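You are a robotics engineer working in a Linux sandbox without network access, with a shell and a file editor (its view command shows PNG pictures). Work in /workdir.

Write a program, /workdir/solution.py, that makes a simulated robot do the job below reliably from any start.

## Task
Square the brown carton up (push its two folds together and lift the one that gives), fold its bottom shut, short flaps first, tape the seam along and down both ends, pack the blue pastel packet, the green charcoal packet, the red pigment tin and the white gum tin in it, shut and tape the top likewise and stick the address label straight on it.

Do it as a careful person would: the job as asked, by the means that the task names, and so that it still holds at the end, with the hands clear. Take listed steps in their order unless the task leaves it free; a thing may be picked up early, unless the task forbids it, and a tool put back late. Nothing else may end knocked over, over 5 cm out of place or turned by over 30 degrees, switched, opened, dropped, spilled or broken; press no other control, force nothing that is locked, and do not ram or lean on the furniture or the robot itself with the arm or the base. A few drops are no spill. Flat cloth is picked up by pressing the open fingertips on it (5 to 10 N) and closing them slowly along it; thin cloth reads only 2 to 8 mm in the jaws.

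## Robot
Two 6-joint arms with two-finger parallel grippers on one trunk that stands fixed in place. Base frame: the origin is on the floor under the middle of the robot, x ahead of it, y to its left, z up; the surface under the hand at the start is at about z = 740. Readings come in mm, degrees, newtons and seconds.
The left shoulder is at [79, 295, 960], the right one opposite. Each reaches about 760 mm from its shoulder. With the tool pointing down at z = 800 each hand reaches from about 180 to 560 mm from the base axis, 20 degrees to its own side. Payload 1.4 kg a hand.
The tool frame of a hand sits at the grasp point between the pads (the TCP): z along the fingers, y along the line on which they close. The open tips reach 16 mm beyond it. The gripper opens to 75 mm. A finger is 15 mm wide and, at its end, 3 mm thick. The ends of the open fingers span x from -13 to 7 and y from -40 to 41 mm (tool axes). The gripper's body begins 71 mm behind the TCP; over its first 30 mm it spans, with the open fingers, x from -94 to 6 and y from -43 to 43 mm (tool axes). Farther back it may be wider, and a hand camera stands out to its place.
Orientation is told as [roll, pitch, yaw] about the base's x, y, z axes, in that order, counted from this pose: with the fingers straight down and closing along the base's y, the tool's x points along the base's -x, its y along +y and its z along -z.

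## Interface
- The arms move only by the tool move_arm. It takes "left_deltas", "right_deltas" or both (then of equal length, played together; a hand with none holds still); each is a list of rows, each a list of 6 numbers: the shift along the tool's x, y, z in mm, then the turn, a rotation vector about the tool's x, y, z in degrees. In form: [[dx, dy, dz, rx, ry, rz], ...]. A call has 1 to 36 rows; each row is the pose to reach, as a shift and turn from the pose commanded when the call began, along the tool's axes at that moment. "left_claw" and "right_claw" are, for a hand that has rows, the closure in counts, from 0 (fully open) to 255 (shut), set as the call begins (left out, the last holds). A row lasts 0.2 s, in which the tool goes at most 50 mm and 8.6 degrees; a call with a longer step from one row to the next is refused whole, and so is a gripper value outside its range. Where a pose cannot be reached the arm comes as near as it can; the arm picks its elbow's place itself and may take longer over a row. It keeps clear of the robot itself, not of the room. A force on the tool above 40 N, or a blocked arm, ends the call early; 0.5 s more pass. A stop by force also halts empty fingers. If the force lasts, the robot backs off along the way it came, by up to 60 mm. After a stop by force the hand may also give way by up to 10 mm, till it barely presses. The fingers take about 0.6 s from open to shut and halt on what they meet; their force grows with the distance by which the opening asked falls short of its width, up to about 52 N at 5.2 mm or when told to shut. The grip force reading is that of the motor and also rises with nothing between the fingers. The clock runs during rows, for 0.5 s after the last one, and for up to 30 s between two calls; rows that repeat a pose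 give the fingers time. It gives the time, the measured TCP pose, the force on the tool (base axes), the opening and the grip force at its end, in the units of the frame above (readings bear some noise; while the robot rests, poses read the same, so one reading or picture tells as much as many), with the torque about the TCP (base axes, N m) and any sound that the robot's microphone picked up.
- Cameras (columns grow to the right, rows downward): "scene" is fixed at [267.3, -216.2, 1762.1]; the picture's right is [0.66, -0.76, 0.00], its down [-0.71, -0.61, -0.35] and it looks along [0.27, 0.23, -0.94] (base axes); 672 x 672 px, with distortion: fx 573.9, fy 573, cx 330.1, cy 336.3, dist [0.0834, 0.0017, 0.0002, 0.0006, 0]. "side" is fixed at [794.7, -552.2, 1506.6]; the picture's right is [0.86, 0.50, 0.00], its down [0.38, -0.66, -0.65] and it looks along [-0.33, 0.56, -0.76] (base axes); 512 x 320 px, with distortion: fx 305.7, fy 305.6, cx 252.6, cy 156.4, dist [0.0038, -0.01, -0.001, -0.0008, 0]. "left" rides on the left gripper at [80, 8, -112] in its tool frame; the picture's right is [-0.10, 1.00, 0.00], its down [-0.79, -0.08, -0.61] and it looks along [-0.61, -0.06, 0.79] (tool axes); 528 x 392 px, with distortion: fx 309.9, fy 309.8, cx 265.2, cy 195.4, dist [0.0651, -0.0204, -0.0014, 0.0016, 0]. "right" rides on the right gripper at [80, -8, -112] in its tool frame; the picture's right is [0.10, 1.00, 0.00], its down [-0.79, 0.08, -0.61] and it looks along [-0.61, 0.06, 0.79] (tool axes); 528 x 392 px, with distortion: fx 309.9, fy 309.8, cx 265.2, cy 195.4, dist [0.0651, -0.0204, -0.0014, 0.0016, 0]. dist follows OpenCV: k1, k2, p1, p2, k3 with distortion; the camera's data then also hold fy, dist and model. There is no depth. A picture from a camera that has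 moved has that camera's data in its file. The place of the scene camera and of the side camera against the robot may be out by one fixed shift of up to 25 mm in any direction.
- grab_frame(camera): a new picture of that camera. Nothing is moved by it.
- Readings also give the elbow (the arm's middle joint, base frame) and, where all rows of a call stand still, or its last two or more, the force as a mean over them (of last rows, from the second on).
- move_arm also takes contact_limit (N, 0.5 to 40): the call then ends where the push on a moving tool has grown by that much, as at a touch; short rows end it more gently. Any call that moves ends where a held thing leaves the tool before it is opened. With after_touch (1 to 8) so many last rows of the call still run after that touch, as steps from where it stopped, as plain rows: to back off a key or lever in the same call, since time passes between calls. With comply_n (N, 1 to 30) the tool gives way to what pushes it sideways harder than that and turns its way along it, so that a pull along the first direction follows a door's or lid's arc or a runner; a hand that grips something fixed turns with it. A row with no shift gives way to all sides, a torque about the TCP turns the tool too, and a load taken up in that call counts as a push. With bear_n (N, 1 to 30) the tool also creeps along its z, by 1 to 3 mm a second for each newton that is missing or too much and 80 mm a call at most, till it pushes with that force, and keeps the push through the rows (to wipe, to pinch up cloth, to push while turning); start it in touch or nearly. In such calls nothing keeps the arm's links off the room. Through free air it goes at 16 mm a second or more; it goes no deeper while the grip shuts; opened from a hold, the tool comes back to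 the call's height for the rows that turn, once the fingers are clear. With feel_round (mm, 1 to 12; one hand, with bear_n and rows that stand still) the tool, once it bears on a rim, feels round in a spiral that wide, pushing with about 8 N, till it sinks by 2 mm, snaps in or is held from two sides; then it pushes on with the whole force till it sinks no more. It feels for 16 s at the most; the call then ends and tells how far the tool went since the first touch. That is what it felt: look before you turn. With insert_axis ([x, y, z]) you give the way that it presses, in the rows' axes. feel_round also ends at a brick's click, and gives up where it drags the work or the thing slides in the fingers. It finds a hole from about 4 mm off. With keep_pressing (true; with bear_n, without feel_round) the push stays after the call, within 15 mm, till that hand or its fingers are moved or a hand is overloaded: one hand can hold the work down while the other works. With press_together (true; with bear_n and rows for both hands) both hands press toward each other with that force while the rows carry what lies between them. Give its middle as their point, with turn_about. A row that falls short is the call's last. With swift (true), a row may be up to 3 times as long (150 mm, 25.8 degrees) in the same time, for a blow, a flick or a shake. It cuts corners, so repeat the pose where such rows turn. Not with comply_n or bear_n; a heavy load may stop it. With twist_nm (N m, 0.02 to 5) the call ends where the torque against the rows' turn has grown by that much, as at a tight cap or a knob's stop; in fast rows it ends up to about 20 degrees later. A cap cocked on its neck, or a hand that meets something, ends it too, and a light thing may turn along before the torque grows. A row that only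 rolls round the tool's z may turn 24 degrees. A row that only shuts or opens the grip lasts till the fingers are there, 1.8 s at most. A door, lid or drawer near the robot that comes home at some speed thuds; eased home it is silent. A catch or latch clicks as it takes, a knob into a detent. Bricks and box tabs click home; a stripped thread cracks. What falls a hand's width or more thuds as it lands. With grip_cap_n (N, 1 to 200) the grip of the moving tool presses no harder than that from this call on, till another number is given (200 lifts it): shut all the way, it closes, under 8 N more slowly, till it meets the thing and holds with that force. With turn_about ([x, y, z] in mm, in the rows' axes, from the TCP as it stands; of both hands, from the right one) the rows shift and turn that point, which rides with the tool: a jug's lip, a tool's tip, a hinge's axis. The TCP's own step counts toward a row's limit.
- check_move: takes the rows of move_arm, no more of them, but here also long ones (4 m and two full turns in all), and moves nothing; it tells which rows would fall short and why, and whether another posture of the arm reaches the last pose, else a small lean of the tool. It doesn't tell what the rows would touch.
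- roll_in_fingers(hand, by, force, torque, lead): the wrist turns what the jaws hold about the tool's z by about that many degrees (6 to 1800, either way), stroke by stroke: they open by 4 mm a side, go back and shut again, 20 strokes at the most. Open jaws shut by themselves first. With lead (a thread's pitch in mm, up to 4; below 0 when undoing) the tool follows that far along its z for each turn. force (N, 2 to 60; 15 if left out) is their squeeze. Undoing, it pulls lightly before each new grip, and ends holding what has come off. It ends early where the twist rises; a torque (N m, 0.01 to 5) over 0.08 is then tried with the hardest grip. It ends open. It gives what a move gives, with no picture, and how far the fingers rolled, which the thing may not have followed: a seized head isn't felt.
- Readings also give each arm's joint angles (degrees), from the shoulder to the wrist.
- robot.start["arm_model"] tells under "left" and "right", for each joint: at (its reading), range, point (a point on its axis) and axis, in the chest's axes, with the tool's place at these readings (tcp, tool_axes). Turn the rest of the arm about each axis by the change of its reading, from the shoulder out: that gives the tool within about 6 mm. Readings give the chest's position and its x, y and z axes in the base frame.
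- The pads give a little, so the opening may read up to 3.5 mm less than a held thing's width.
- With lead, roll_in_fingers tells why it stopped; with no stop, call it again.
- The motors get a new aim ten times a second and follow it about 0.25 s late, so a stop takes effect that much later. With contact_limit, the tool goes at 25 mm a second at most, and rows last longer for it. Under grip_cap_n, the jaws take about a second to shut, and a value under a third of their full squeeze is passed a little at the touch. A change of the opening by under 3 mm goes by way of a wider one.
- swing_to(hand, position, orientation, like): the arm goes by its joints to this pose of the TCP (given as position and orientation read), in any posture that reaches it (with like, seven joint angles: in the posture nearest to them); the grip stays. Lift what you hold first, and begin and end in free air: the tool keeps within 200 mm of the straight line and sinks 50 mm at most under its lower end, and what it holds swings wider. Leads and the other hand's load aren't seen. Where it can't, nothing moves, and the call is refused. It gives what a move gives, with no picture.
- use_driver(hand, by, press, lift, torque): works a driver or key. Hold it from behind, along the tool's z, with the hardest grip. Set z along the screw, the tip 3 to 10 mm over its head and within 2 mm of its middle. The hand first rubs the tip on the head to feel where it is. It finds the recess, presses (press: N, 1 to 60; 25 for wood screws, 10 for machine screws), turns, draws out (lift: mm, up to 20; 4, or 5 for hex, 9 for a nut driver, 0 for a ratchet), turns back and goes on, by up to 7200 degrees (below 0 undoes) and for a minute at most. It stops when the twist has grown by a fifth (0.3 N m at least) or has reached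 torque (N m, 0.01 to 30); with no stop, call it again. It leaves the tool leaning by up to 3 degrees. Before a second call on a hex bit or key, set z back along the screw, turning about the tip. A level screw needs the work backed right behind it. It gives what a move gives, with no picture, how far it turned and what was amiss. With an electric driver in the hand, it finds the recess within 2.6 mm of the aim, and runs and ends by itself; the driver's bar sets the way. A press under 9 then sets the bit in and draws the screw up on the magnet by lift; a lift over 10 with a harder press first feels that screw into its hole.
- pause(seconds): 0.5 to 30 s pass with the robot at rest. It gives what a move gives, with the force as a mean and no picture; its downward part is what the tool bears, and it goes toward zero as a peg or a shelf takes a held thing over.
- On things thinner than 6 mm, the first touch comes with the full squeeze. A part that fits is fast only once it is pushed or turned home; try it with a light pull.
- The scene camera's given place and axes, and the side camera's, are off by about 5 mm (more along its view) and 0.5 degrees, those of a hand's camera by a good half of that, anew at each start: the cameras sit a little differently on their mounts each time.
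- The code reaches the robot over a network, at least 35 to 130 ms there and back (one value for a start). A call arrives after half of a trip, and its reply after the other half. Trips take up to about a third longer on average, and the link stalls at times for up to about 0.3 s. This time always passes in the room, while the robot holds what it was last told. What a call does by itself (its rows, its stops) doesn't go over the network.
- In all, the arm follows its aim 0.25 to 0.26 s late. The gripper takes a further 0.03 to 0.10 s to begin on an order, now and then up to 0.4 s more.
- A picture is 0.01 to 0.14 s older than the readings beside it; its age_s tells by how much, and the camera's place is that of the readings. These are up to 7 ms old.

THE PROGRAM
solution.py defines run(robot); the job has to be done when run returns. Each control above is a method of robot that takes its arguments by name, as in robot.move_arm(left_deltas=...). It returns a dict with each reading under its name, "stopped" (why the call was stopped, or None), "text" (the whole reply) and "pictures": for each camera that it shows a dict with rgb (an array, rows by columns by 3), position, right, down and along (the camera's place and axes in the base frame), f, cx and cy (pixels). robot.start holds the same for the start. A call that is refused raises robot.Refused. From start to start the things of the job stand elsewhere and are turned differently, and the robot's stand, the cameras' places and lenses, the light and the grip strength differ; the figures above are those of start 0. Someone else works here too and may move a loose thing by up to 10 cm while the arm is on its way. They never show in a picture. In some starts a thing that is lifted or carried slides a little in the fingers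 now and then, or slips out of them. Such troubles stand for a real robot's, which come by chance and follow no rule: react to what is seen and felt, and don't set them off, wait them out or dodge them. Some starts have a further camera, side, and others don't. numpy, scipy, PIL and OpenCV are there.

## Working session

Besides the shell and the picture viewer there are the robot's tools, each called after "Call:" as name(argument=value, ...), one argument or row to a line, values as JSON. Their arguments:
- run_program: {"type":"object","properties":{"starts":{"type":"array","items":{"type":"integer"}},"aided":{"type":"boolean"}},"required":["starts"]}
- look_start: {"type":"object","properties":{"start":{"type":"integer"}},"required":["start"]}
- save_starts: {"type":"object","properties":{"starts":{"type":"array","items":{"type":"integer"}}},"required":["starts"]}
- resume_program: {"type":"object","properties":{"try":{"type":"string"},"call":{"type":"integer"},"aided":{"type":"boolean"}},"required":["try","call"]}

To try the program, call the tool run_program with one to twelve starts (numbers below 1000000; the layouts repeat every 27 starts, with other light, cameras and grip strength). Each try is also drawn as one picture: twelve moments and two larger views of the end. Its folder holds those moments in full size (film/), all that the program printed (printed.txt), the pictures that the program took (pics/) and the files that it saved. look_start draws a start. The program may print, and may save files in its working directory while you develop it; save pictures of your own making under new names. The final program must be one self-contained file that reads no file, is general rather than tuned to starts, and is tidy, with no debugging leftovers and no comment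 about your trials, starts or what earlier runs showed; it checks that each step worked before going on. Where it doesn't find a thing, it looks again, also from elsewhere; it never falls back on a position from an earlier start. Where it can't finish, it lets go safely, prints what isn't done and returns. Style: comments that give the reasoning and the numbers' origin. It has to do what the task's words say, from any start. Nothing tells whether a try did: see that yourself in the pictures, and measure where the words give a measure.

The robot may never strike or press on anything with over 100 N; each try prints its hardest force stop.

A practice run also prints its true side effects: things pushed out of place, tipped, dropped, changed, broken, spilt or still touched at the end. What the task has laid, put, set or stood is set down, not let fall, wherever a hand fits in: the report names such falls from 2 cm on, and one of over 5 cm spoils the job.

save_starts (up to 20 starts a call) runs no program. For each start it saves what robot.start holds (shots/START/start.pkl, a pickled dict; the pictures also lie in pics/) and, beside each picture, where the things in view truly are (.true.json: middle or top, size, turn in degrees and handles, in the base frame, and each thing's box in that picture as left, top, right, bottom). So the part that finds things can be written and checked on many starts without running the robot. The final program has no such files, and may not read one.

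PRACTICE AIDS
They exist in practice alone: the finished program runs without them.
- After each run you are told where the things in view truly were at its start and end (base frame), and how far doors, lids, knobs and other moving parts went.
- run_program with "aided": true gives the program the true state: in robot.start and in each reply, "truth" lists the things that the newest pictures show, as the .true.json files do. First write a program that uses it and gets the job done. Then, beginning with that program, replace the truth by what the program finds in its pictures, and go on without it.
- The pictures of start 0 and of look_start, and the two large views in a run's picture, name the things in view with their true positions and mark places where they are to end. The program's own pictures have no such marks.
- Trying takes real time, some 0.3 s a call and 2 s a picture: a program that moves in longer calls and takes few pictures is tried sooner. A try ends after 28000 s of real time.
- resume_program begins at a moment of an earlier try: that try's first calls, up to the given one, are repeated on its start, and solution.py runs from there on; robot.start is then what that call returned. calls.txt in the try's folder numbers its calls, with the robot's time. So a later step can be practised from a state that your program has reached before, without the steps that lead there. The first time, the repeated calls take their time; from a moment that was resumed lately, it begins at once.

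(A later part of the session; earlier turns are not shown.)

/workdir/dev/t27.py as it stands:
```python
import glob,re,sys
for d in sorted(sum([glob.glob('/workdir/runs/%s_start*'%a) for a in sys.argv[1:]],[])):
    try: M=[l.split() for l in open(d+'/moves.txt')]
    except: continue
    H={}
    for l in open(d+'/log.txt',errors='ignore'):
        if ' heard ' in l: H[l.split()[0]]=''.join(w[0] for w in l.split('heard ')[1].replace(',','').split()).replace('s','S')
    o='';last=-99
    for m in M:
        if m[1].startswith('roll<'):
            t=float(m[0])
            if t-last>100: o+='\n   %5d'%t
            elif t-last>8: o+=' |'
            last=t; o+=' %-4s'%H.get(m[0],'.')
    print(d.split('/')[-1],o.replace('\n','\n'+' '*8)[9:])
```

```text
truly, at the end (base frame, mm): brown carton middle [469.0, -99.0, 792.0], turned -39.0 degrees; blue pastel packet middle [446.0, -153.0, 758.0], turned -36.0 degrees; brown carton inside top [415.0, -166.0, 748.0], turned -39.0 degrees; green charcoal packet middle [405.0, -198.0, 758.0], turned 143.0 degrees; red pigment tin middle [437.0, -141.0, 790.0], turned 177.0 degrees; white gum tin middle [396.0, -192.0, 787.0], turned -162.0 degrees; address label middle [397.0, -193.0, 845.0], turned -128.0 degrees; brown carton back top flap middle [392.0, -204.0, 843.0], turned to 90.2 degrees (shut 90.0, open 0.0); brown carton back wall middle [365.0, -238.0, 792.0], turned to 92.3 degrees (shut 90.0, open 0.0); brown carton right top flap middle [478.0, -219.0, 832.0], turned to 99.3 degrees (shut 90.0, open 0.0); brown carton front top flap middle [442.0, -132.0, 843.0], turned to 90.0 degrees (shut 90.0, open 0.0); brown carton left top flap middle [356.0, -117.0, 832.0], turned to 99.3 degrees (shut 90.0, open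 0.0); brown carton right wall middle [512.0, -245.0, 792.0], turned to 87.7 degrees (shut 90.0, open 0.0); brown carton back bottom flap middle [392.0, -204.0, 742.0], turned to 90.0 degrees (shut 90.0, open 0.0); brown carton left wall middle [322.0, -92.0, 792.0], turned to 87.7 degrees (shut 90.0, open 0.0); brown carton left bottom flap middle [357.0, -118.0, 745.0], turned to 89.7 degrees (shut 90.0, open 0.0)
truly, parts that move: brown carton front bottom flap turns from 90 (shut) to 0 (open) degrees: 0 at the start, -8 to 90.5 on the way, 90 at the end; brown carton left bottom flap turns from 90 (shut) to 0 (open) degrees: 0 at the start, 0 to 163.5 on the way, 89.7 at the end; brown carton back bottom flap turns from 90 (shut) to 0 (open) degrees: 0 at the start, -22.8 to 90.5 on the way, 90 at the end; brown carton left wall turns from 90 (shut) to 0 (open) degrees: 2 at the start, 2 to 135 on the way, 87.7 at the end; brown carton right bottom flap turns from 90 (shut) to 0 (open) degrees: -0 at the start, -0 to 167 on the way, 89.7 at the end; brown carton back wall turns from 90 (shut) to 0 (open) degrees: 178 at the start, 45 to 178 on the way, 92.3 at the end; brown carton left top flap turns from 90 (shut) to 0 (open) degrees: 0 at the start, 0 to 164.9 on the way, 99.3 at the end; brown carton front top flap turns from 90 (shut) to 0 (open) degrees: 0 at the start, -7.3 to 90.5 on the way, 90 at the end

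start 48: the program ran to its end; ended at 1405 s after 773 calls; force stops 0; side effects: none; picture: runs/081_start48/film.png
truly, at the start (base frame, mm): brown carton middle [345.0, -164.0, 742.0], turned -57.0 degrees; blue pastel packet middle [386.0, 53.0, 752.0], turned 157.0 degrees; brown carton inside top [307.0, -188.0, 828.0], turned -57.0 degrees; green charcoal packet middle [268.0, 91.0, 751.0], turned -112.0 degrees; red pigment tin middle [432.0, 147.0, 761.0], turned -24.0 degrees; white gum tin middle [487.0, 32.0, 758.0], turned 69.0 degrees; address label middle [580.0, 72.0, 815.0], turned -77.0 degrees; brown carton front bottom flap middle [266.0, -215.0, 742.0], turned to 0.0 degrees (shut 90.0, open 0.0); brown carton left bottom flap middle [250.0, -183.0, 749.0], turned to 0.0 degrees (shut 90.0, open 0.0); brown carton left top flap middle [401.0, -85.0, 749.0], turned to 0.0 degrees (shut 90.0, open 0.0); brown carton left wall middle [325.0, -134.0, 749.0], turned to 2.0 degrees (shut 90.0, open 0.0); brown carton back bottom flap middle [359.0, -357.0, 752.0], turned to 0.0 degrees (shut 90.0, open 0.0); brown carton back wall middle [438.0, -306.0, 752.0], turned to 178.0 degrees (shut 90.0, open 0.0); brown carton right bottom flap middle [382.0, -384.0, 745.0], turned to -0.0 degrees (shut 90.0, open 0.0); brown carton front top flap middle [423.0, -112.0, 742.0], turned to 0.0 degrees (shut 90.0, open 0.0); brown carton right wall middle [457.0, -335.0, 745.0], turned to 2.0 degrees (shut 90.0, open 0.0)
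truly, at the end (base frame, mm): brown carton middle [551.0, -185.0, 792.0], turned -63.0 degrees; blue pastel packet middle [509.0, -227.0, 758.0], turned 119.0 degrees; brown carton inside top [474.0, -225.0, 748.0], turned -63.0 degrees; green charcoal packet middle [454.0, -248.0, 758.0], turned 116.0 degrees; red pigment tin middle [506.0, -212.0, 790.0], turned -89.0 degrees; white gum tin middle [443.0, -245.0, 787.0], turned 4.0 degrees; address label middle [435.0, -247.0, 845.0], turned -155.0 degrees; brown carton right top flap middle [510.0, -299.0, 832.0], turned to 99.1 degrees (shut 90.0, open 0.0); brown carton back top flap middle [438.0, -250.0, 843.0], turned to 90.1 degrees (shut 90.0, open 0.0); brown carton right wall middle [531.0, -336.0, 792.0], turned to 87.7 degrees (shut 90.0, open 0.0); brown carton back wall middle [399.0, -270.0, 792.0], turned to 92.3 degrees (shut 90.0, open 0.0); brown carton front top flap middle [512.0, -205.0, 843.0], turned to 90.2 degrees (shut 90.0, open 0.0); brown carton left top flap middle [440.0, -156.0, 832.0], turned to 100.1 degrees (shut 90.0, open 0.0); brown carton back bottom flap middle [438.0, -250.0, 742.0], turned to 90.0 degrees (shut 90.0, open 0.0); brown carton front bottom flap middle [512.0, -205.0, 742.0], turned to 90.0 degrees (shut 90.0, open 0.0); brown carton left wall middle [419.0, -119.0, 792.0], turned to 87.7 degrees (shut 90.0, open 0.0)
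truly, parts that move: brown carton front bottom flap turns from 90 (shut) to 0 (open) degrees: 0 at the start, -6.2 to 90.1 on the way, 90 at the end; brown carton left bottom flap turns from 90 (shut) to 0 (open) degrees: 0 at the start, 0 to 163.4 on the way, 89.7 at the end; brown carton left top flap turns from 90 (shut) to 0 (open) degrees: 0 at the start, -0.1 to 165.7 on the way, 100.1 at the end; brown carton left wall turns from 90 (shut) to 0 (open) degrees: 2 at the start, 2 to 135 on the way, 87.7 at the end; brown carton back bottom flap turns from 90 (shut) to 0 (open) degrees: 0 at the start, -21.1 to 90.5 on the way, 90 at the end; brown carton back wall turns from 90 (shut) to 0 (open) degrees: 178 at the start, 45 to 178 on the way, 92.3 at the end; brown carton right bottom flap turns from 90 (shut) to 0 (open) degrees: -0 at the start, -0.1 to 165.8 on the way, 89.7 at the end; brown carton front top flap turns from 90 (shut) to 0 (open) degrees: 0 at the start, -6 to 90.5 on the way, 90.2 at the end
the white tin was no longer in its place; trying again

start 49: the program ran to its end; ended at 1582 s after 849 calls; force stops 0; side effects: none; picture: runs/081_start49/film.png
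truly, at the start (base frame, mm): brown carton middle [454.0, -134.0, 742.0], turned -66.0 degrees; blue pastel packet middle [396.0, 67.0, 752.0], turned -85.0 degrees; brown carton inside top [414.0, -152.0, 828.0], turned -66.0 degrees; green charcoal packet middle [322.0, 219.0, 751.0], turned 46.0 degrees; red pigment tin middle [651.0, -51.0, 761.0], turned -31.0 degrees; white gum tin middle [473.0, 105.0, 758.0], turned -148.0 degrees; address label middle [592.0, 184.0, 815.0], turned -77.0 degrees; brown carton left bottom flap middle [358.0, -139.0, 749.0], turned to 0.0 degrees (shut 90.0, open 0.0); brown carton front bottom flap middle [369.0, -173.0, 742.0], turned to 0.0 degrees (shut 90.0, open 0.0); brown carton left wall middle [440.0, -102.0, 749.0], turned to 2.0 degrees (shut 90.0, open 0.0); brown carton back bottom flap middle [439.0, -327.0, 752.0], turned to 0.0 degrees (shut 90.0, open 0.0); brown carton left top flap middle [522.0, -65.0, 749.0], turned to 0.0 degrees (shut 90.0, open 0.0); brown carton front top flap middle [540.0, -95.0, 742.0], turned to 0.0 degrees (shut 90.0, open 0.0); brown carton back wall middle [524.0, -289.0, 752.0], turned to 178.0 degrees (shut 90.0, open 0.0); brown carton right bottom flap middle [457.0, -358.0, 745.0], turned to -0.0 degrees (shut 90.0, open 0.0); brown carton back top flap middle [610.0, -250.0, 752.0], turned to 0.0 degrees (shut 90.0, open 0.0)
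truly, at the end (base frame, mm): brown carton middle [553.0, -51.0, 792.0], turned -43.0 degrees; blue pastel packet middle [528.0, -102.0, 758.0], turned -39.0 degrees; brown carton inside top [494.0, -115.0, 748.0], turned -43.0 degrees; green charcoal packet middle [485.0, -145.0, 758.0], turned -42.0 degrees; red pigment tin middle [517.0, -93.0, 790.0], turned -72.0 degrees; white gum tin middle [474.0, -141.0, 787.0], turned 169.0 degrees; address label middle [474.0, -141.0, 845.0], turned -131.0 degrees; brown carton back top flap middle [469.0, -151.0, 843.0], turned to 90.1 degrees (shut 90.0, open 0.0); brown carton back wall middle [440.0, -183.0, 792.0], turned to 92.2 degrees (shut 90.0, open 0.0); brown carton right top flap middle [554.0, -172.0, 833.0], turned to 98.5 degrees (shut 90.0, open 0.0); brown carton left top flap middle [440.0, -62.0, 832.0], turned to 99.3 degrees (shut 90.0, open 0.0); brown carton front top flap middle [524.0, -83.0, 843.0], turned to 90.2 degrees (shut 90.0, open 0.0); brown carton right wall middle [586.0, -200.0, 792.0], turned to 87.8 degrees (shut 90.0, open 0.0); brown carton back bottom flap middle [469.0, -151.0, 742.0], turned to 90.0 degrees (shut 90.0, open 0.0); brown carton left wall middle [407.0, -34.0, 792.0], turned to 87.8 degrees (shut 90.0, open 0.0); brown carton left bottom flap middle [440.0, -62.0, 745.0], turned to 89.7 degrees (shut 90.0, open 0.0)
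truly, parts that move: brown carton left bottom flap turns from 90 (shut) to 0 (open) degrees: 0 at the start, 0 to 165.4 on the way, 89.7 at the end; brown carton front bottom flap turns from 90 (shut) to 0 (open) degrees: 0 at the start, -7.9 to 90.5 on the way, 90 at the end; brown carton left wall turns from 90 (shut) to 0 (open) degrees: 2 at the start, 2 to 135 on the way, 87.8 at the end; brown carton back bottom flap turns from 90 (shut) to 0 (open) degrees: 0 at the start, -21.7 to 90.5 on the way, 90 at the end; brown carton left top flap turns from 90 (shut) to 0 (open) degrees: 0 at the start, 0 to 164.8 on the way, 99.3 at the end; brown carton front top flap turns from 90 (shut) to 0 (open) degrees: 0 at the start, -6.4 to 90.5 on the way, 90.2 at the end; brown carton back wall turns from 90 (shut) to 0 (open) degrees: 178 at the start, 45 to 178 on the way, 92.2 at the end; brown carton right bottom flap turns from 90 (shut) to 0 (open) degrees: -0 at the start, -0 to 162 on the way, 89.7 at the end
the left hand cannot reach [661. -47. 756.]; trying again
the tape does not show all along the seam and down both ends; trying again

start 50: the program ran to its end; ended at 1346 s after 748 calls; force stops 0; side effects: none; picture: runs/081_start50/film.png
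truly, at the start (base frame, mm): brown carton middle [380.0, -234.0, 742.0], turned -79.0 degrees; blue pastel packet middle [342.0, -8.0, 752.0], turned -62.0 degrees; brown carton inside top [336.0, -243.0, 828.0], turned -79.0 degrees; green charcoal packet middle [532.0, 47.0, 751.0], turned -82.0 degrees; red pigment tin middle [380.0, 151.0, 761.0], turned 69.0 degrees; white gum tin middle [431.0, 3.0, 758.0], turned 91.0 degrees; address label middle [659.0, 20.0, 815.0], turned -82.0 degrees; brown carton back wall middle [411.0, -401.0, 752.0], turned to 178.0 degrees (shut 90.0, open 0.0); brown carton back bottom flap middle [319.0, -419.0, 752.0], turned to 0.0 degrees (shut 90.0, open 0.0); brown carton front bottom flap middle [288.0, -252.0, 742.0], turned to 0.0 degrees (shut 90.0, open 0.0); brown carton left bottom flap middle [285.0, -217.0, 749.0], turned to 0.0 degrees (shut 90.0, open 0.0); brown carton left wall middle [373.0, -200.0, 749.0], turned to 2.0 degrees (shut 90.0, open 0.0); brown carton right bottom flap middle [330.0, -452.0, 745.0], turned to -0.0 degrees (shut 90.0, open 0.0); brown carton right wall middle [418.0, -436.0, 745.0], turned to 2.0 degrees (shut 90.0, open 0.0); brown carton back top flap middle [504.0, -384.0, 752.0], turned to 0.0 degrees (shut 90.0, open 0.0); brown carton front top flap middle [472.0, -217.0, 742.0], turned to 0.0 degrees (shut 90.0, open 0.0)
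truly, at the end (base frame, mm): brown carton middle [467.0, -173.0, 792.0], turned -40.0 degrees; blue pastel packet middle [438.0, -225.0, 759.0], turned -36.0 degrees; brown carton inside top [411.0, -239.0, 748.0], turned -40.0 degrees; green charcoal packet middle [401.0, -269.0, 758.0], turned -37.0 degrees; white gum tin middle [388.0, -266.0, 787.0], turned 50.0 degrees; address label middle [387.0, -270.0, 845.0], turned -131.0 degrees; brown carton back top flap middle [387.0, -277.0, 843.0], turned to 90.3 degrees (shut 90.0, open 0.0); brown carton right top flap middle [473.0, -294.0, 831.0], turned to 100.6 degrees (shut 90.0, open 0.0); brown carton back wall middle [359.0, -309.0, 792.0], turned to 92.3 degrees (shut 90.0, open 0.0); brown carton right wall middle [506.0, -320.0, 792.0], turned to 87.7 degrees (shut 90.0, open 0.0); brown carton front top flap middle [439.0, -206.0, 843.0], turned to 90.2 degrees (shut 90.0, open 0.0); brown carton back bottom flap middle [387.0, -277.0, 742.0], turned to 90.0 degrees (shut 90.0, open 0.0); brown carton left top flap middle [354.0, -189.0, 833.0], turned to 98.4 degrees (shut 90.0, open 0.0); brown carton front bottom flap middle [439.0, -206.0, 742.0], turned to 90.0 degrees (shut 90.0, open 0.0); brown carton left bottom flap middle [354.0, -189.0, 745.0], turned to 89.7 degrees (shut 90.0, open 0.0); brown carton left wall middle [320.0, -162.0, 792.0], turned to 87.7 degrees (shut 90.0, open 0.0)
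truly, parts that move: brown carton back wall turns from 90 (shut) to 0 (open) degrees: 178 at the start, 45 to 178 on the way, 92.3 at the end; brown carton back bottom flap turns from 90 (shut) to 0 (open) degrees: 0 at the start, -22.8 to 90.5 on the way, 90 at the end; brown carton front bottom flap turns from 90 (shut) to 0 (open) degrees: 0 at the start, -3.2 to 90.5 on the way, 90 at the end; brown carton left bottom flap turns from 90 (shut) to 0 (open) degrees: 0 at the start, 0 to 162.6 on the way, 89.7 at the end; brown carton left wall turns from 90 (shut) to 0 (open) degrees: 2 at the start, 2 to 135 on the way, 87.7 at the end; brown carton right bottom flap turns from 90 (shut) to 0 (open) degrees: -0 at the start, -0 to 165.3 on the way, 89.7 at the end; brown carton right wall turns from 90 (shut) to 0 (open) degrees: 2 at the start, 2 to 135 on the way, 87.7 at the end; brown carton back top flap turns from 90 (shut) to 0 (open) degrees: 0 at the start, -8.3 to 90.5 on the way, 90.3 at the end

start 54: the program ran to its end; ended at 1428 s after 760 calls; force stops 0; side effects: none; picture: runs/081_start54/film.png
truly, at the start (base frame, mm): brown carton middle [450.0, -11.0, 742.0], turned -94.0 degrees; blue pastel packet middle [522.0, 183.0, 752.0], turned 84.0 degrees; brown carton inside top [405.0, -9.0, 828.0], turned -94.0 degrees; green charcoal packet middle [449.0, 226.0, 751.0], turned -95.0 degrees; red pigment tin middle [548.0, 316.0, 761.0], turned -129.0 degrees; white gum tin middle [680.0, 86.0, 758.0], turned 86.0 degrees; address label middle [644.0, 208.0, 815.0], turned -85.0 degrees; brown carton back bottom flap middle [345.0, -175.0, 752.0], turned to 0.0 degrees (shut 90.0, open 0.0); brown carton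 front bottom flap middle [356.0, -5.0, 742.0], turned to 0.0 degrees (shut 90.0, open 0.0); brown carton left bottom flap middle [362.0, 29.0, 749.0], turned to 0.0 degrees (shut 90.0, open 0.0); brown carton right bottom flap middle [347.0, -210.0, 745.0], turned to -0.0 degrees (shut 90.0, open 0.0); brown carton back wall middle [439.0, -181.0, 752.0], turned to 178.0 degrees (shut 90.0, open 0.0); brown carton left wall middle [452.0, 24.0, 749.0], turned to 2.0 degrees (shut 90.0, open 0.0); brown carton right wall middle [437.0, -216.0, 745.0], turned to 2.0 degrees (shut 90.0, open 0.0); label feeder middle [670.0, 210.0, 777.0], turned -85.0 degrees; brown carton left top flap middle [542.0, 18.0, 749.0], turned to 0.0 degrees (shut 90.0, open 0.0)
truly, at the end (base frame, mm): brown carton middle [521.0, -3.0, 792.0], turned -39.0 degrees; blue pastel packet middle [500.0, -55.0, 758.0], turned 143.0 degrees; brown carton inside top [467.0, -71.0, 748.0], turned -39.0 degrees; green charcoal packet middle [455.0, -100.0, 758.0], turned 141.0 degrees; red pigment tin middle [489.0, -48.0, 790.0], turned -173.0 degrees; white gum tin middle [450.0, -101.0, 787.0], turned 147.0 degrees; address label middle [442.0, -98.0, 845.0], turned -128.0 degrees; brown carton back top flap middle [444.0, -109.0, 843.0], turned to 90.1 degrees (shut 90.0, open 0.0); brown carton back wall middle [417.0, -143.0, 792.0], turned to 92.2 degrees (shut 90.0, open 0.0); brown carton right top flap middle [530.0, -124.0, 833.0], turned to 97.9 degrees (shut 90.0, open 0.0); brown carton left top flap middle [408.0, -22.0, 832.0], turned to 99.4 degrees (shut 90.0, open 0.0); brown carton front top flap middle [494.0, -37.0, 843.0], turned to 90.2 degrees (shut 90.0, open 0.0);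 brown carton right wall middle [564.0, -150.0, 792.0], turned to 87.8 degrees (shut 90.0, open 0.0); brown carton back bottom flap middle [444.0, -109.0, 742.0], turned to 90.0 degrees (shut 90.0, open 0.0); brown carton left wall middle [374.0, 3.0, 792.0], turned to 87.8 degrees (shut 90.0, open 0.0); brown carton right bottom flap middle [529.0, -124.0, 745.0], turned to 89.7 degrees (shut 90.0, open 0.0)
truly, parts that move: brown carton back bottom flap turns from 90 (shut) to 0 (open) degrees: 0 at the start, -31.5 to 90.5 on the way, 90 at the end; brown carton front bottom flap turns from 90 (shut) to 0 (open) degrees: 0 at the start, -8 to 90.5 on the way, 90 at the end; brown carton left bottom flap turns from 90 (shut) to 0 (open) degrees: 0 at the start, 0 to 166.7 on the way, 89.7 at the end; brown carton right bottom flap turns from 90 (shut) to 0 (open) degrees: -0 at the start, -0 to 162.9 on the way, 89.7 at the end; brown carton back wall turns from 90 (shut) to 0 (open) degrees: 178 at the start, 45 to 178 on the way, 92.2 at the end; brown carton left wall turns from 90 (shut) to 0 (open) degrees: 2 at the start, 2 to 135 on the way, 87.8 at the end; brown carton right wall turns from 90 (shut) to 0 (open) degrees: 2 at the start, 2 to 135 on the way, 87.8 at the end; brown carton left top flap turns from 90 (shut) to 0 (open) degrees: 0 at the start, 0 to 164.2 on the way, 99.4 at the end
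a move through free air was stopped; trying again

start 55: the program ran to its end; ended at 1666 s after 976 calls; force stops 0; side effects: none; picture: runs/081_start55/film.png
truly, at the start (base frame, mm): blue pastel packet middle [464.0, 185.0, 752.0], turned -95.0 degrees; brown carton inside top [460.0, -115.0, 828.0], turned -90.0 degrees; green charcoal packet middle [363.0, 136.0, 751.0], turned -60.0 degrees; red pigment tin middle [548.0, 47.0, 761.0], turned -84.0 degrees; white gum tin middle [572.0, 182.0, 758.0], turned 19.0 degrees; address label middle [670.0, 105.0, 815.0], turned -90.0 degrees; brown carton back bottom flap middle [411.0, -285.0, 752.0], turned to 0.0 degrees (shut 90.0, open 0.0); brown carton front bottom flap middle [411.0, -115.0, 742.0], turned to 0.0 degrees (shut 90.0, open 0.0); brown carton left bottom flap middle [415.0, -80.0, 749.0], turned to 0.0 degrees (shut 90.0, open 0.0); brown carton right bottom flap middle [415.0, -320.0, 745.0], turned to -0.0 degrees (shut 90.0, open 0.0); brown carton back wall middle [505.0, -285.0, 752.0], turned to 178.0 degrees (shut 90.0, open 0.0); brown carton left wall middle [505.0, -80.0, 749.0], turned to 2.0 degrees (shut 90.0, open 0.0); brown carton right wall middle [505.0, -320.0, 745.0], turned to 2.0 degrees (shut 90.0, open 0.0); brown carton back top flap middle [599.0, -285.0, 752.0], turned to 0.0 degrees (shut 90.0, open 0.0); brown carton front top flap middle [599.0, -115.0, 742.0], turned to 0.0 degrees (shut 90.0, open 0.0); brown carton left top flap middle [595.0, -80.0, 749.0], turned to 0.0 degrees (shut 90.0, open 0.0)
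truly, at the end (base frame, mm): brown carton middle [544.0, -2.0, 792.0], turned -44.0 degrees; blue pastel packet middle [513.0, -59.0, 758.0], turned -40.0 degrees; brown carton inside top [485.0, -65.0, 748.0], turned -44.0 degrees; green charcoal packet middle [476.0, -102.0, 758.0], turned -42.0 degrees; red pigment tin middle [506.0, -41.0, 790.0], turned -127.0 degrees; white gum tin middle [463.0, -93.0, 787.0], turned -23.0 degrees; address label middle [670.0, 105.0, 815.0], turned -90.0 degrees; red tape gun middle [534.0, -592.0, 769.0], turned 21.0 degrees
truly, parts that move: brown carton back bottom flap turns from 90 (shut) to 0 (open) degrees: 0 at the start, -22.9 to 90.5 on the way, 90 at the end; brown carton front bottom flap turns from 90 (shut) to 0 (open) degrees: 0 at the start, -10 to 90.5 on the way, 90 at the end; brown carton left bottom flap turns from 90 (shut) to 0 (open) degrees: 0 at the start, 0 to 164.2 on the way, 89.7 at the end; brown carton right bottom flap turns from 90 (shut) to 0 (open) degrees: -0 at the start, -0 to 166 on the way, 89.7 at the end; brown carton back wall turns from 90 (shut) to 0 (open) degrees: 178 at the start, 45 to 178 on the way, 92.3 at the end; brown carton left wall turns from 90 (shut) to 0 (open) degrees: 2 at the start, 2 to 135 on the way, 87.7 at the end; brown carton right wall turns from 90 (shut) to 0 (open) degrees: 2 at the start, 2 to 135 on the way, 87.7 at the end; brown carton back top flap turns from 90 (shut) to 0 (open) degrees: 0 at the start, -7.8 to 90.5 on the way, 90.3 at the end
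the tape broke on the way; trying again
the tape broke on the way; trying again
the tape broke on the way; trying again
the tape broke on the way; trying again
FAILED at 1665.6 <run_path>.GiveUp: the tape broke on the way

start 59: the program ran to its end; ended at 754 s after 393 calls; force stops 0; side effects: none; picture: runs/081_start59/film.png
truly, at the start (base frame, mm): brown carton middle [515.0, -101.0, 742.0], turned -89.0 degrees; blue pastel packet middle [484.0, 115.0, 752.0], turned 65.0 degrees; brown carton inside top [470.0, -102.0, 828.0], turned -89.0 degrees; green charcoal packet middle [400.0, 133.0, 751.0], turned 95.0 degrees; red pigment tin middle [655.0, 101.0, 761.0], turned -96.0 degrees; white gum tin middle [640.0, 170.0, 758.0], turned -20.0 degrees; address label middle [763.0, 154.0, 815.0], turned -55.0 degrees; brown carton front bottom flap middle [421.0, -102.0, 742.0], turned to 0.0 degrees (shut 90.0, open 0.0); brown carton left bottom flap middle [425.0, -67.0, 749.0], turned to 0.0 degrees (shut 90.0, open 0.0); brown carton back bottom flap middle [423.0, -272.0, 752.0], turned to 0.0 degrees (shut 90.0, open 0.0); brown carton right bottom flap middle [427.0, -307.0, 745.0], turned to -0.0 degrees (shut 90.0, open 0.0); brown carton left wall middle [515.0, -66.0, 749.0], turned to 2.0 degrees (shut 90.0, open 0.0); brown carton back wall middle [517.0, -271.0, 752.0], turned to 178.0 degrees (shut 90.0, open 0.0); brown carton right wall middle [517.0, -306.0, 745.0], turned to 2.0 degrees (shut 90.0, open 0.0); brown carton left top flap middle [604.0, -65.0, 749.0], turned to 0.0 degrees (shut 90.0, open 0.0); brown carton front top flap middle [609.0, -100.0, 742.0], turned to 0.0 degrees (shut 90.0, open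 0.0)
truly, at the end (base frame, mm): brown carton middle [525.0, 107.0, 792.0], turned -89.0 degrees; blue pastel packet middle [448.0, 370.0, 752.0], turned 30.0 degrees; brown carton inside top [438.0, 105.0, 748.0], turned -89.0 degrees; green charcoal packet middle [447.0, 476.0, 751.0], turned -179.0 degrees; red pigment tin middle [393.0, 414.0, 761.0], turned 23.0 degrees; white gum tin middle [491.0, 307.0, 758.0], turned -50.0 degrees; address label middle [763.0, 154.0, 815.0], turned -55.0 degrees; brown carton back top flap middle [351.0, 97.0, 886.0], turned to 0.1 degrees (shut 90.0, open 0.0); brown carton left top flap middle [435.0, 223.0, 882.0], turned to 1.4 degrees (shut 90.0, open 0.0); brown carton back wall middle [351.0, 97.0, 792.0], turned to 92.2 degrees (shut 90.0, open 0.0); brown carton right top flap middle [441.0, -20.0, 882.0], turned to 0.2 degrees (shut 90.0, open 0.0); brown carton left wall middle [435.0, 224.0, 792.0], turned to 87.8 degrees (shut 90.0, open 0.0); brown carton front top flap middle [524.0, 107.0, 886.0], turned to 1.0 degrees (shut 90.0, open 0.0); brown carton back bottom flap middle [394.0, 98.0, 742.0], turned to 90.3 degrees (shut 90.0, open 0.0); brown carton left bottom flap middle [438.0, 181.0, 750.0], turned to 96.0 degrees (shut 90.0, open 0.0); brown carton right wall middle [440.0, -20.0, 792.0], turned to 87.8 degrees (shut 90.0, open 0.0)
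truly, parts that move: brown carton front bottom flap turns from 90 (shut) to 0 (open) degrees: 0 at the start, -1.4 to 90.5 on the way, 90.4 at the end; brown carton left bottom flap turns from 90 (shut) to 0 (open) degrees: 0 at the start, 0 to 165.3 on the way, 96 at the end; brown carton back bottom flap turns from 90 (shut) to 0 (open) degrees: 0 at the start, -22.7 to 90.5 on the way, 90.3 at the end; brown carton right bottom flap turns from 90 (shut) to 0 (open) degrees: -0 at the start, -0 to 165.7 on the way, 96.1 at the end; brown carton left wall turns from 90 (shut) to 0 (open) degrees: 2 at the start, 2 to 135 on the way, 87.8 at the end; brown carton back wall turns from 90 (shut) to 0 (open) degrees: 178 at the start, 45 to 178 on the way, 92.2 at the end; brown carton right wall turns from 90 (shut) to 0 (open) degrees: 2 at the start, 2 to 135 on the way, 87.8 at the end; brown carton left top flap turns from 90 (shut) to 0 (open) degrees: 0 at the start, 0 to 1.4 on the way, 1.4 at the end
no posture was found to take the blue packet; trying again
no posture was found to take the blue packet; trying again
no posture was found to take the blue packet; trying again
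no posture was found to take the blue packet; trying again
FAILED at 753.8 <run_path>.GiveUp: no posture was found to take the blue packet
```

```bash
cd /workdir; python dev/t27.py 081 | cut -c1-220; cat src/87_taping.py
```

```text
081_start41      459 .    r    r    r    .    rrr  | r    r    r    r    .    r    S    .   
            1055 .    r    r    .    r    rrr  | r    r    r    r    .    rSr  S    .   
            1199 .    r    r    .    r    rrr  | r    r    r    r    .    r    SrS  .   
081_start42      416 .    r    r    .    r    rrr  | r    r    r    r    .    r    S    .   
            1084 .    r    r    .    r    rrr  | r    r    r    r    r    r    SrS  .   
081_start43      424 .    r    r    r    .    rrr  | r    r    r    r    .    r    S    .   
             962 .    r    r    r    .    rrr  | r    r    r    r    .    r    SrS  .   
081_start45      509 .    r    r    .    r    rrr  | r    r    r    r    r    r    S    .   
            1064 .    r    r    .    r    rrr  | r    r    r    r    .    r    SrS  .   
081_start46      482 .    r    r    .    r    rrr  | r    r    r    r    .    r    S    .   
            1025 .    r    r    .    r    rrr  | r    r    r    r    .    r    SrS  .   
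081_start47      435 .    r    r    .    r    rrr  | r    r    r    r    .    r    S    .   
            1033 .    r    r    r    .    rrr  | r    r    r    r    .    r    SrS  .   
081_start48      497 .    r    .    r    .    rrr  | r    r    r    .    .    .    S    .   
            1098 .    r    r    .    r    rrr  | r    r    r    r    r    r    SrS  .   
081_start49      545 .    r    r    r    .    rrr  | r    rr   r    r    .    r    S    .    | .    r    r    .    r    rr   | r    r    r    r    r    r    S    .   
            1247 .    r    r    r    .    rrr  | r    r    r    r    .    r    SrS  .   
081_start50      482 .    r    r    .    r    rrr  | r    r    r    r    .    r    S    .   
            1019 .    r    r    .    r    rrr  | rr   r    r    r    .    r    SrS  .   
081_start54      525 .    r    r    .    r    rrr  | r    r    r    r    .    r    S    .   
            1112 .    r    r    .    r    rrr  | r    r    r    r    .    rr   SrS  .   
081_start55      473 .    r    r    r    .    rrr  | r    r    r    r    .    r    S    .   
            1013 .    r    r    .    r    rrr  | r    r    r    r    .    rSr  S    .   
            1152 .    r    r    r    r    rrr  | r    r    r    r    .    rSr  S    .   
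            1315 .    r    r    .    r    rrr  | r    r    r    r    .    rSr  S    .   
            1460 .    r    r    r    r    rrr  | r    r    r    r    .    rSr  S    .   
            1606 .    r    r    r    .    rrr  | r    r    r    r    .    rSr  rS   .   
081_start59      548 .    r    r    .    r    rr   | r    r    r    r    r    r    S    .   


# ---------------------------------------------------------------- taping

NOSE_DOWN = np.array([-Z, X, -Y]).T
# The roller's way round the carton: its place along the seam and over the carton's middle, the lean of the gun's
# handle toward the left end, and its push along the seam and up.  It has a radius of 12 mm and lays the tape where it
# presses with over 3 N.  The arm is too soft to follow an edge, so each push fades out toward a place just round it.
RollerKey = namedtuple("RollerKey", "along height lean push lift")
FIRST_HALF = [RollerKey(*key) for key in ((160, 10, -20, 0, 0), (141, 3, -20, 0, 0), (135.5, 2, -20, -5, 0),
                                          (135.5, 42, -15, -5, 0), (109, 70, -10, 0, 0), (94, 66, -8, 0, -6.5),
                                          (-20, 66, 0, 0, -6.5))]
# At the left end the gun leans far over, and the wrist gives by some 7 mm under the push.
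SECOND_HALF = [RollerKey(*key) for key in ((-60, 66, 22, 0, -6), (-92, 66, 46, 0, -5.5), (-141, 29, 50, 0, 0),
                                           (-129, 27, 50, 4.5, 0), (-129, 24, 50, 4.5, -0.5), (-129, -1, 50, 4.5, -1))]
# Tipped back up, the gun brings its blade on to the tape.
CUT, CLEAR = RollerKey(-129, 0, 28, 3, 0), RollerKey(-160, 10, 42, 0, 0)
# Where the left fingertips hold the flaps down: astride the seam, and then on the far flap alone.
ON_SEAM, HOLDING_PUSH, SIDE_PUSH = vec(-80, 0, HEIGHT / 2 + BOARD), 15, vec(-3, 0, -16)


def roller_goal(pose, key, grasp):
    """The right hand's goal for a key of the roller's way, with the carton at a pose."""
    place, axes = chained(pose, (vec(key.along, 0, key.height), about(1, -key.lean) @ NOSE_DOWN @ grasp[1]))
    return Goal(place, axes, pose[1] @ vec(key.push, 0, key.lift))


def seam_holds(pose):
    return [chained(pose, (ON_SEAM, about(1, -lean) @ DOWN)) for lean in (36, 30, 42, 24, 50)]


def choose_taping_spot(scene, lower):
    """Where the right hand can lead the gun along the whole seam while the left one holds the carton."""
    x, y, yaw = grid(np.arange(370, 540, 10.0), np.arange(-170, 20, 15.0), np.arange(-50, -25, 4.0))
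    spots, arms = on_table(x, y, yaw), scene.body.arms
    poses, others = standing(spots, 90, lower, (90, 90)).pose, scene.parts("carton", "gun", *GOODS)
    gunner, room = holding_gun(copy(arms["right"]), TAPING_GRASP), Room(others, Room.CLOSE_GUARD)
    rolling = np.min([ease(gunner, *roller_goal(poses, key, TAPING_GRASP)[:2], room, HANDLE)
                      for key in (*FIRST_HALF[::2], *SECOND_HALF[1::4], CUT, CLEAR)], 0)
    holding = np.max([ease(arms["left"], *hold, Room(others), 75) for hold in seam_holds(poses)], 0)
    outline = carried(spots, FOOTPRINT)
    spare = np.minimum(free_plan([corners_of(part) for part in others])(outline).min(-1) - 30,
                       outline[..., 0].min(-1) - scene.edges[0] + 30)
    # Near the middle, both hands also reach the long flaps and the end walls well.
    liking = -((x - 420) / 130) ** 2 - ((y + 70) / 80) ** 2 - ((yaw + 40) / 22) ** 2
    k = best_of(2 * rolling + holding + np.minimum(spare, 0) / 8 + liking, "tape the carton")
    return spots[0][k], spots[1][k]


def side_holds(scene, grasp):
    """Goals at which the shut left fingertips press on the far flap, clear of the gun's further way.

    The best comes first; each further one leaves more room between the right hand and the left arm.
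    """
    left, right, pose = *scene.body.arms.values(), scene.things["carton"].pose
    postures = np.array([right.joints(*roller_goal(pose, key, grasp)[:2])[0] for key in (FIRST_HALF[-1], *SECOND_HALF, CUT)])
    gunners, wrists = [right.balls(q) for q in postures], right.chain(postures)
    (axes, liking), alongs = cone(-Z, 76, 4000), np.arange(-90, 40, 30)
    places = carried(pose, vec(*[(along, 65, ON_SEAM[2]) for along in alongs]))
    # Held down near its middle, the carton is the least apt to turn.
    scores = np.array([ease(left, place, axes, scene.room(), touching=True) + liking / 2 - abs(along) / 150
                       for place, along in zip(places, alongs)])
    elbow_room = np.zeros(scores.shape)
    for place, score, room in zip(places, scores, elbow_room):
        able = np.isfinite(score)
        q, raised = (left.joints(place + up * Z, axes[able])[0] for up in (0, 25))
        down = left.balls(q, 0)
        gaps = np.min([ball_gap(left.balls(raised, 0), gunners[0]), *[ball_gap(down, gunner) for gunner in gunners]], 0)
        room[able] = cdist(left.chain(q).points[:, 2], wrists.place + wrists.axes @ vec(-44, 0, -81)).min(1)
        # The robot keeps a hand some 170 mm from the other arm's elbow.
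        score[able] += np.where(gaps > 8, np.minimum(gaps / 12, 3) + np.minimum(room[able] - 200, 0) / 20, -np.inf)
    while np.isfinite(scores).any():
        i, k = best_of(scores, "hold the carton beside the gun")
        yield Goal(places[i], axes[k], pose[1] @ SIDE_PUSH)
        scores[elbow_room < elbow_room[i, k] + 10] = -np.inf


def tape_seam(scene):
    """Run tape up the right end, along the seam and down the left end, and cut it."""
    body, arm = scene.body, scene.body.arms["right"]
    fetch_gun(scene)

    def roller(*keys):
        return [roller_goal(scene.things["carton"].pose, key, grasp) for key in keys]

    def roll(key, hold=None):
        """Go on to a key.  Gives the roller's place in the carton's axes."""
        goals = {"right": roller(key)[0]}
        if hold:
            # The left hand takes up much of the roller's push, which the table's friction alone would barely hold.
            goals["left"] = hold._replace(force=hold.force - goals["right"].force * vec(0.6, 0.6, 0.5))
        body.move(goals, step=8, rows=4)
        scene.check_hold("right")
        carton = scene.things["carton"]
        place = carried(inverse(carton.pose), body.pose("right")[0])[0]
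        # Well below the top edge, the roller feels where an end wall really is.
        inward = np.sign(key.push) * (place[2] < 45)
        further = max(0, (place[0] - key.along) * inward - 3) * inward
        scene.things["carton"] = carton.changed(np.r_[further * carton.axes[:, 0], np.zeros(12)])
        return place

    def check_on_seam(place):
        # A gun that gives in the fingers makes the roller seem lower than it is.
        if abs(place[1]) > 20 or not -22 < place[2] - FIRST_HALF[-1].height < 14:
            raise GiveUp("the roller is not on the seam")

    def let_go(hold):
        body.move({"left": [Goal(hold.place + 5 * Z), Goal(hold.place + 40 * Z)]}, rows=2)

    grasp = TAPING_GRASP
    body.travel({"right": roller(RollerKey(170, 105, -2, 0, 0))[0]}, scene.room())
    scene.check_hold("right")
    grasp = true_grasp(scene)
    scene.in_hand["right"] = scene.in_hand["right"]._replace(grasp=grasp)
    holding_gun(arm, grasp)
    if norm(pose_step(TAPING_GRASP, grasp)[3:]) > 10:
        raise GiveUp("the gun has turned in the fingers")
    carton = see_carton(scene, hands=("left", "left"))

    holds = seam_holds(carton.pose)
    hold = Goal(*holds[best_of([ease(body.arms["left"], place[None], axes[None], scene.room("carton"), 75)[0]
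                                for place, axes in holds], "hold the seam")[0]], -HOLDING_PUSH * Z)
    body.travel({"left": Goal(hold.place + 80 * Z, hold.axes)}, scene.room(), {"left": 75})
    body.settle("left")
    scene.carton_doubts = [carton, folded(carton, LONG, 90)]
    body.move({"left": [Goal(hold.place + 42 * Z), Goal(hold.place + 20 * Z, None, -5 * Z), hold]}, rows=3)
    scene.things["carton"] = scene.carton_doubts[-1]

    body.move({"right": roller(RollerKey(175, 60, -15, 0, 0), FIRST_HALF[0])}, step=15)
    body.heard.clear()
    for key in FIRST_HALF[1:]:
        place = roll(key, hold)
        if key.lift:
            check_on_seam(place)

    # While the roller keeps the flaps down, the left hand looks at the carton again and gets out of the gun's way.
    let_go(hold)
    carton = see_carton(scene, 8, 0, 0, ("left",))
    scene.carton_doubts = [carton]
    check_on_seam(carried(inverse(carton.pose), body.pose("right")[0])[0])
    body.grip("left", 0)
    for hold in side_holds(scene, grasp):
        body.travel({"left": Goal(hold.place + 25 * Z, hold.axes)}, scene.room())
        body.move({"left": [Goal(hold.place + 4 * Z), hold]}, rows=3)
        if body.allowed("right", roller(*SECOND_HALF, CUT, CLEAR)):
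            break
        let_go(hold)
    else:
        hold = None
        scene.step_aside("left")
    for key in SECOND_HALF:
        place = roll(key)
    if place[2] > 25:
        raise GiveUp("the roller did not come down the end wall")
    # The tape rips as it comes off the roll, and snaps as it parts.
    broken = "snap" in body.heard
    for lean in (CUT.lean, CUT.lean - 10, CUT.lean - 20):
        if body.heard[-1:] != ["snap"]:
            roll(CUT._replace(lean=lean))
    roll(CLEAR)
    if hold:
        let_go(hold)
    put_gun_back(scene)
    if broken:
        raise GiveUp("the tape broke on the way")


def tape_shows(scene, hand):
    """Whether tape lies along that hand's half of the seam and down its end: it is more orange than the board beside it."""
    carton, s, views = scene.things["carton"], SIDE[hand], []
    points = vec(*[(s * along, 0, HEIGHT / 2 + BOARD) for along in range(5, 116, 10)],
                 *[(s * (LENGTH / 2 + BOARD), 0, HEIGHT / 2 - down) for down in range(6, 27, 4)])
    on_top, (taped, bare) = np.arange(len(points)) < 12, np.zeros((2, len(points)), bool)
    # Aimed low and a little into the end wall, the camera has to come round to face it.
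    aims = carried(carton.pose, points - np.outer(~on_top, vec(8 * s, 0, 30)))
    scene.step_aside(other(hand))
    for _ in range(5):
        views.append(view := scene.look(hand, aims[~taped], distances=(220, 360), unlike=views))
        found, camera = scene.eyes.fit(carton, [view], sliding(carton, 4, 2)), scene.eyes.camera(view)
        pixels, depth = view.project(camera, carried(found.pose, points[:, None] + np.outer(np.arange(-54, 55, 9), Y)))
        warm = np.where(view.shows(pixels, depth), tones(view.sample(view.image, pixels)[..., :3])[1], np.nan)
        # The tape is 48 mm wide, so it covers the seam well with its middle up to 18 mm to either side.
        stands_out = np.array([warm[:, k - 1:k + 2].min(1) - (warm[:, k - 4] + warm[:, k + 4]) / 2 for k in range(4, 9)])
        facing = unit(carried(inverse(found.pose), camera[0])[0] - points[-1])[0] * s
        # Its redness stands out by about 0.5 in the light, and by much less on a wall in the shade.
        taped |= (stands_out > np.where(on_top, 0.2, 0.06)).any(0) & (on_top | (facing > 0.15))
        bare = (bare | on_top | np.isfinite(stands_out).all(0) & (facing > 0.3)) & ~taped
        if min(taped[on_top].mean(), taped[~on_top].mean()) > 0.8:
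            break
    return bare[on_top].mean() < 0.2 and bare[~on_top].mean() < 0.6
```

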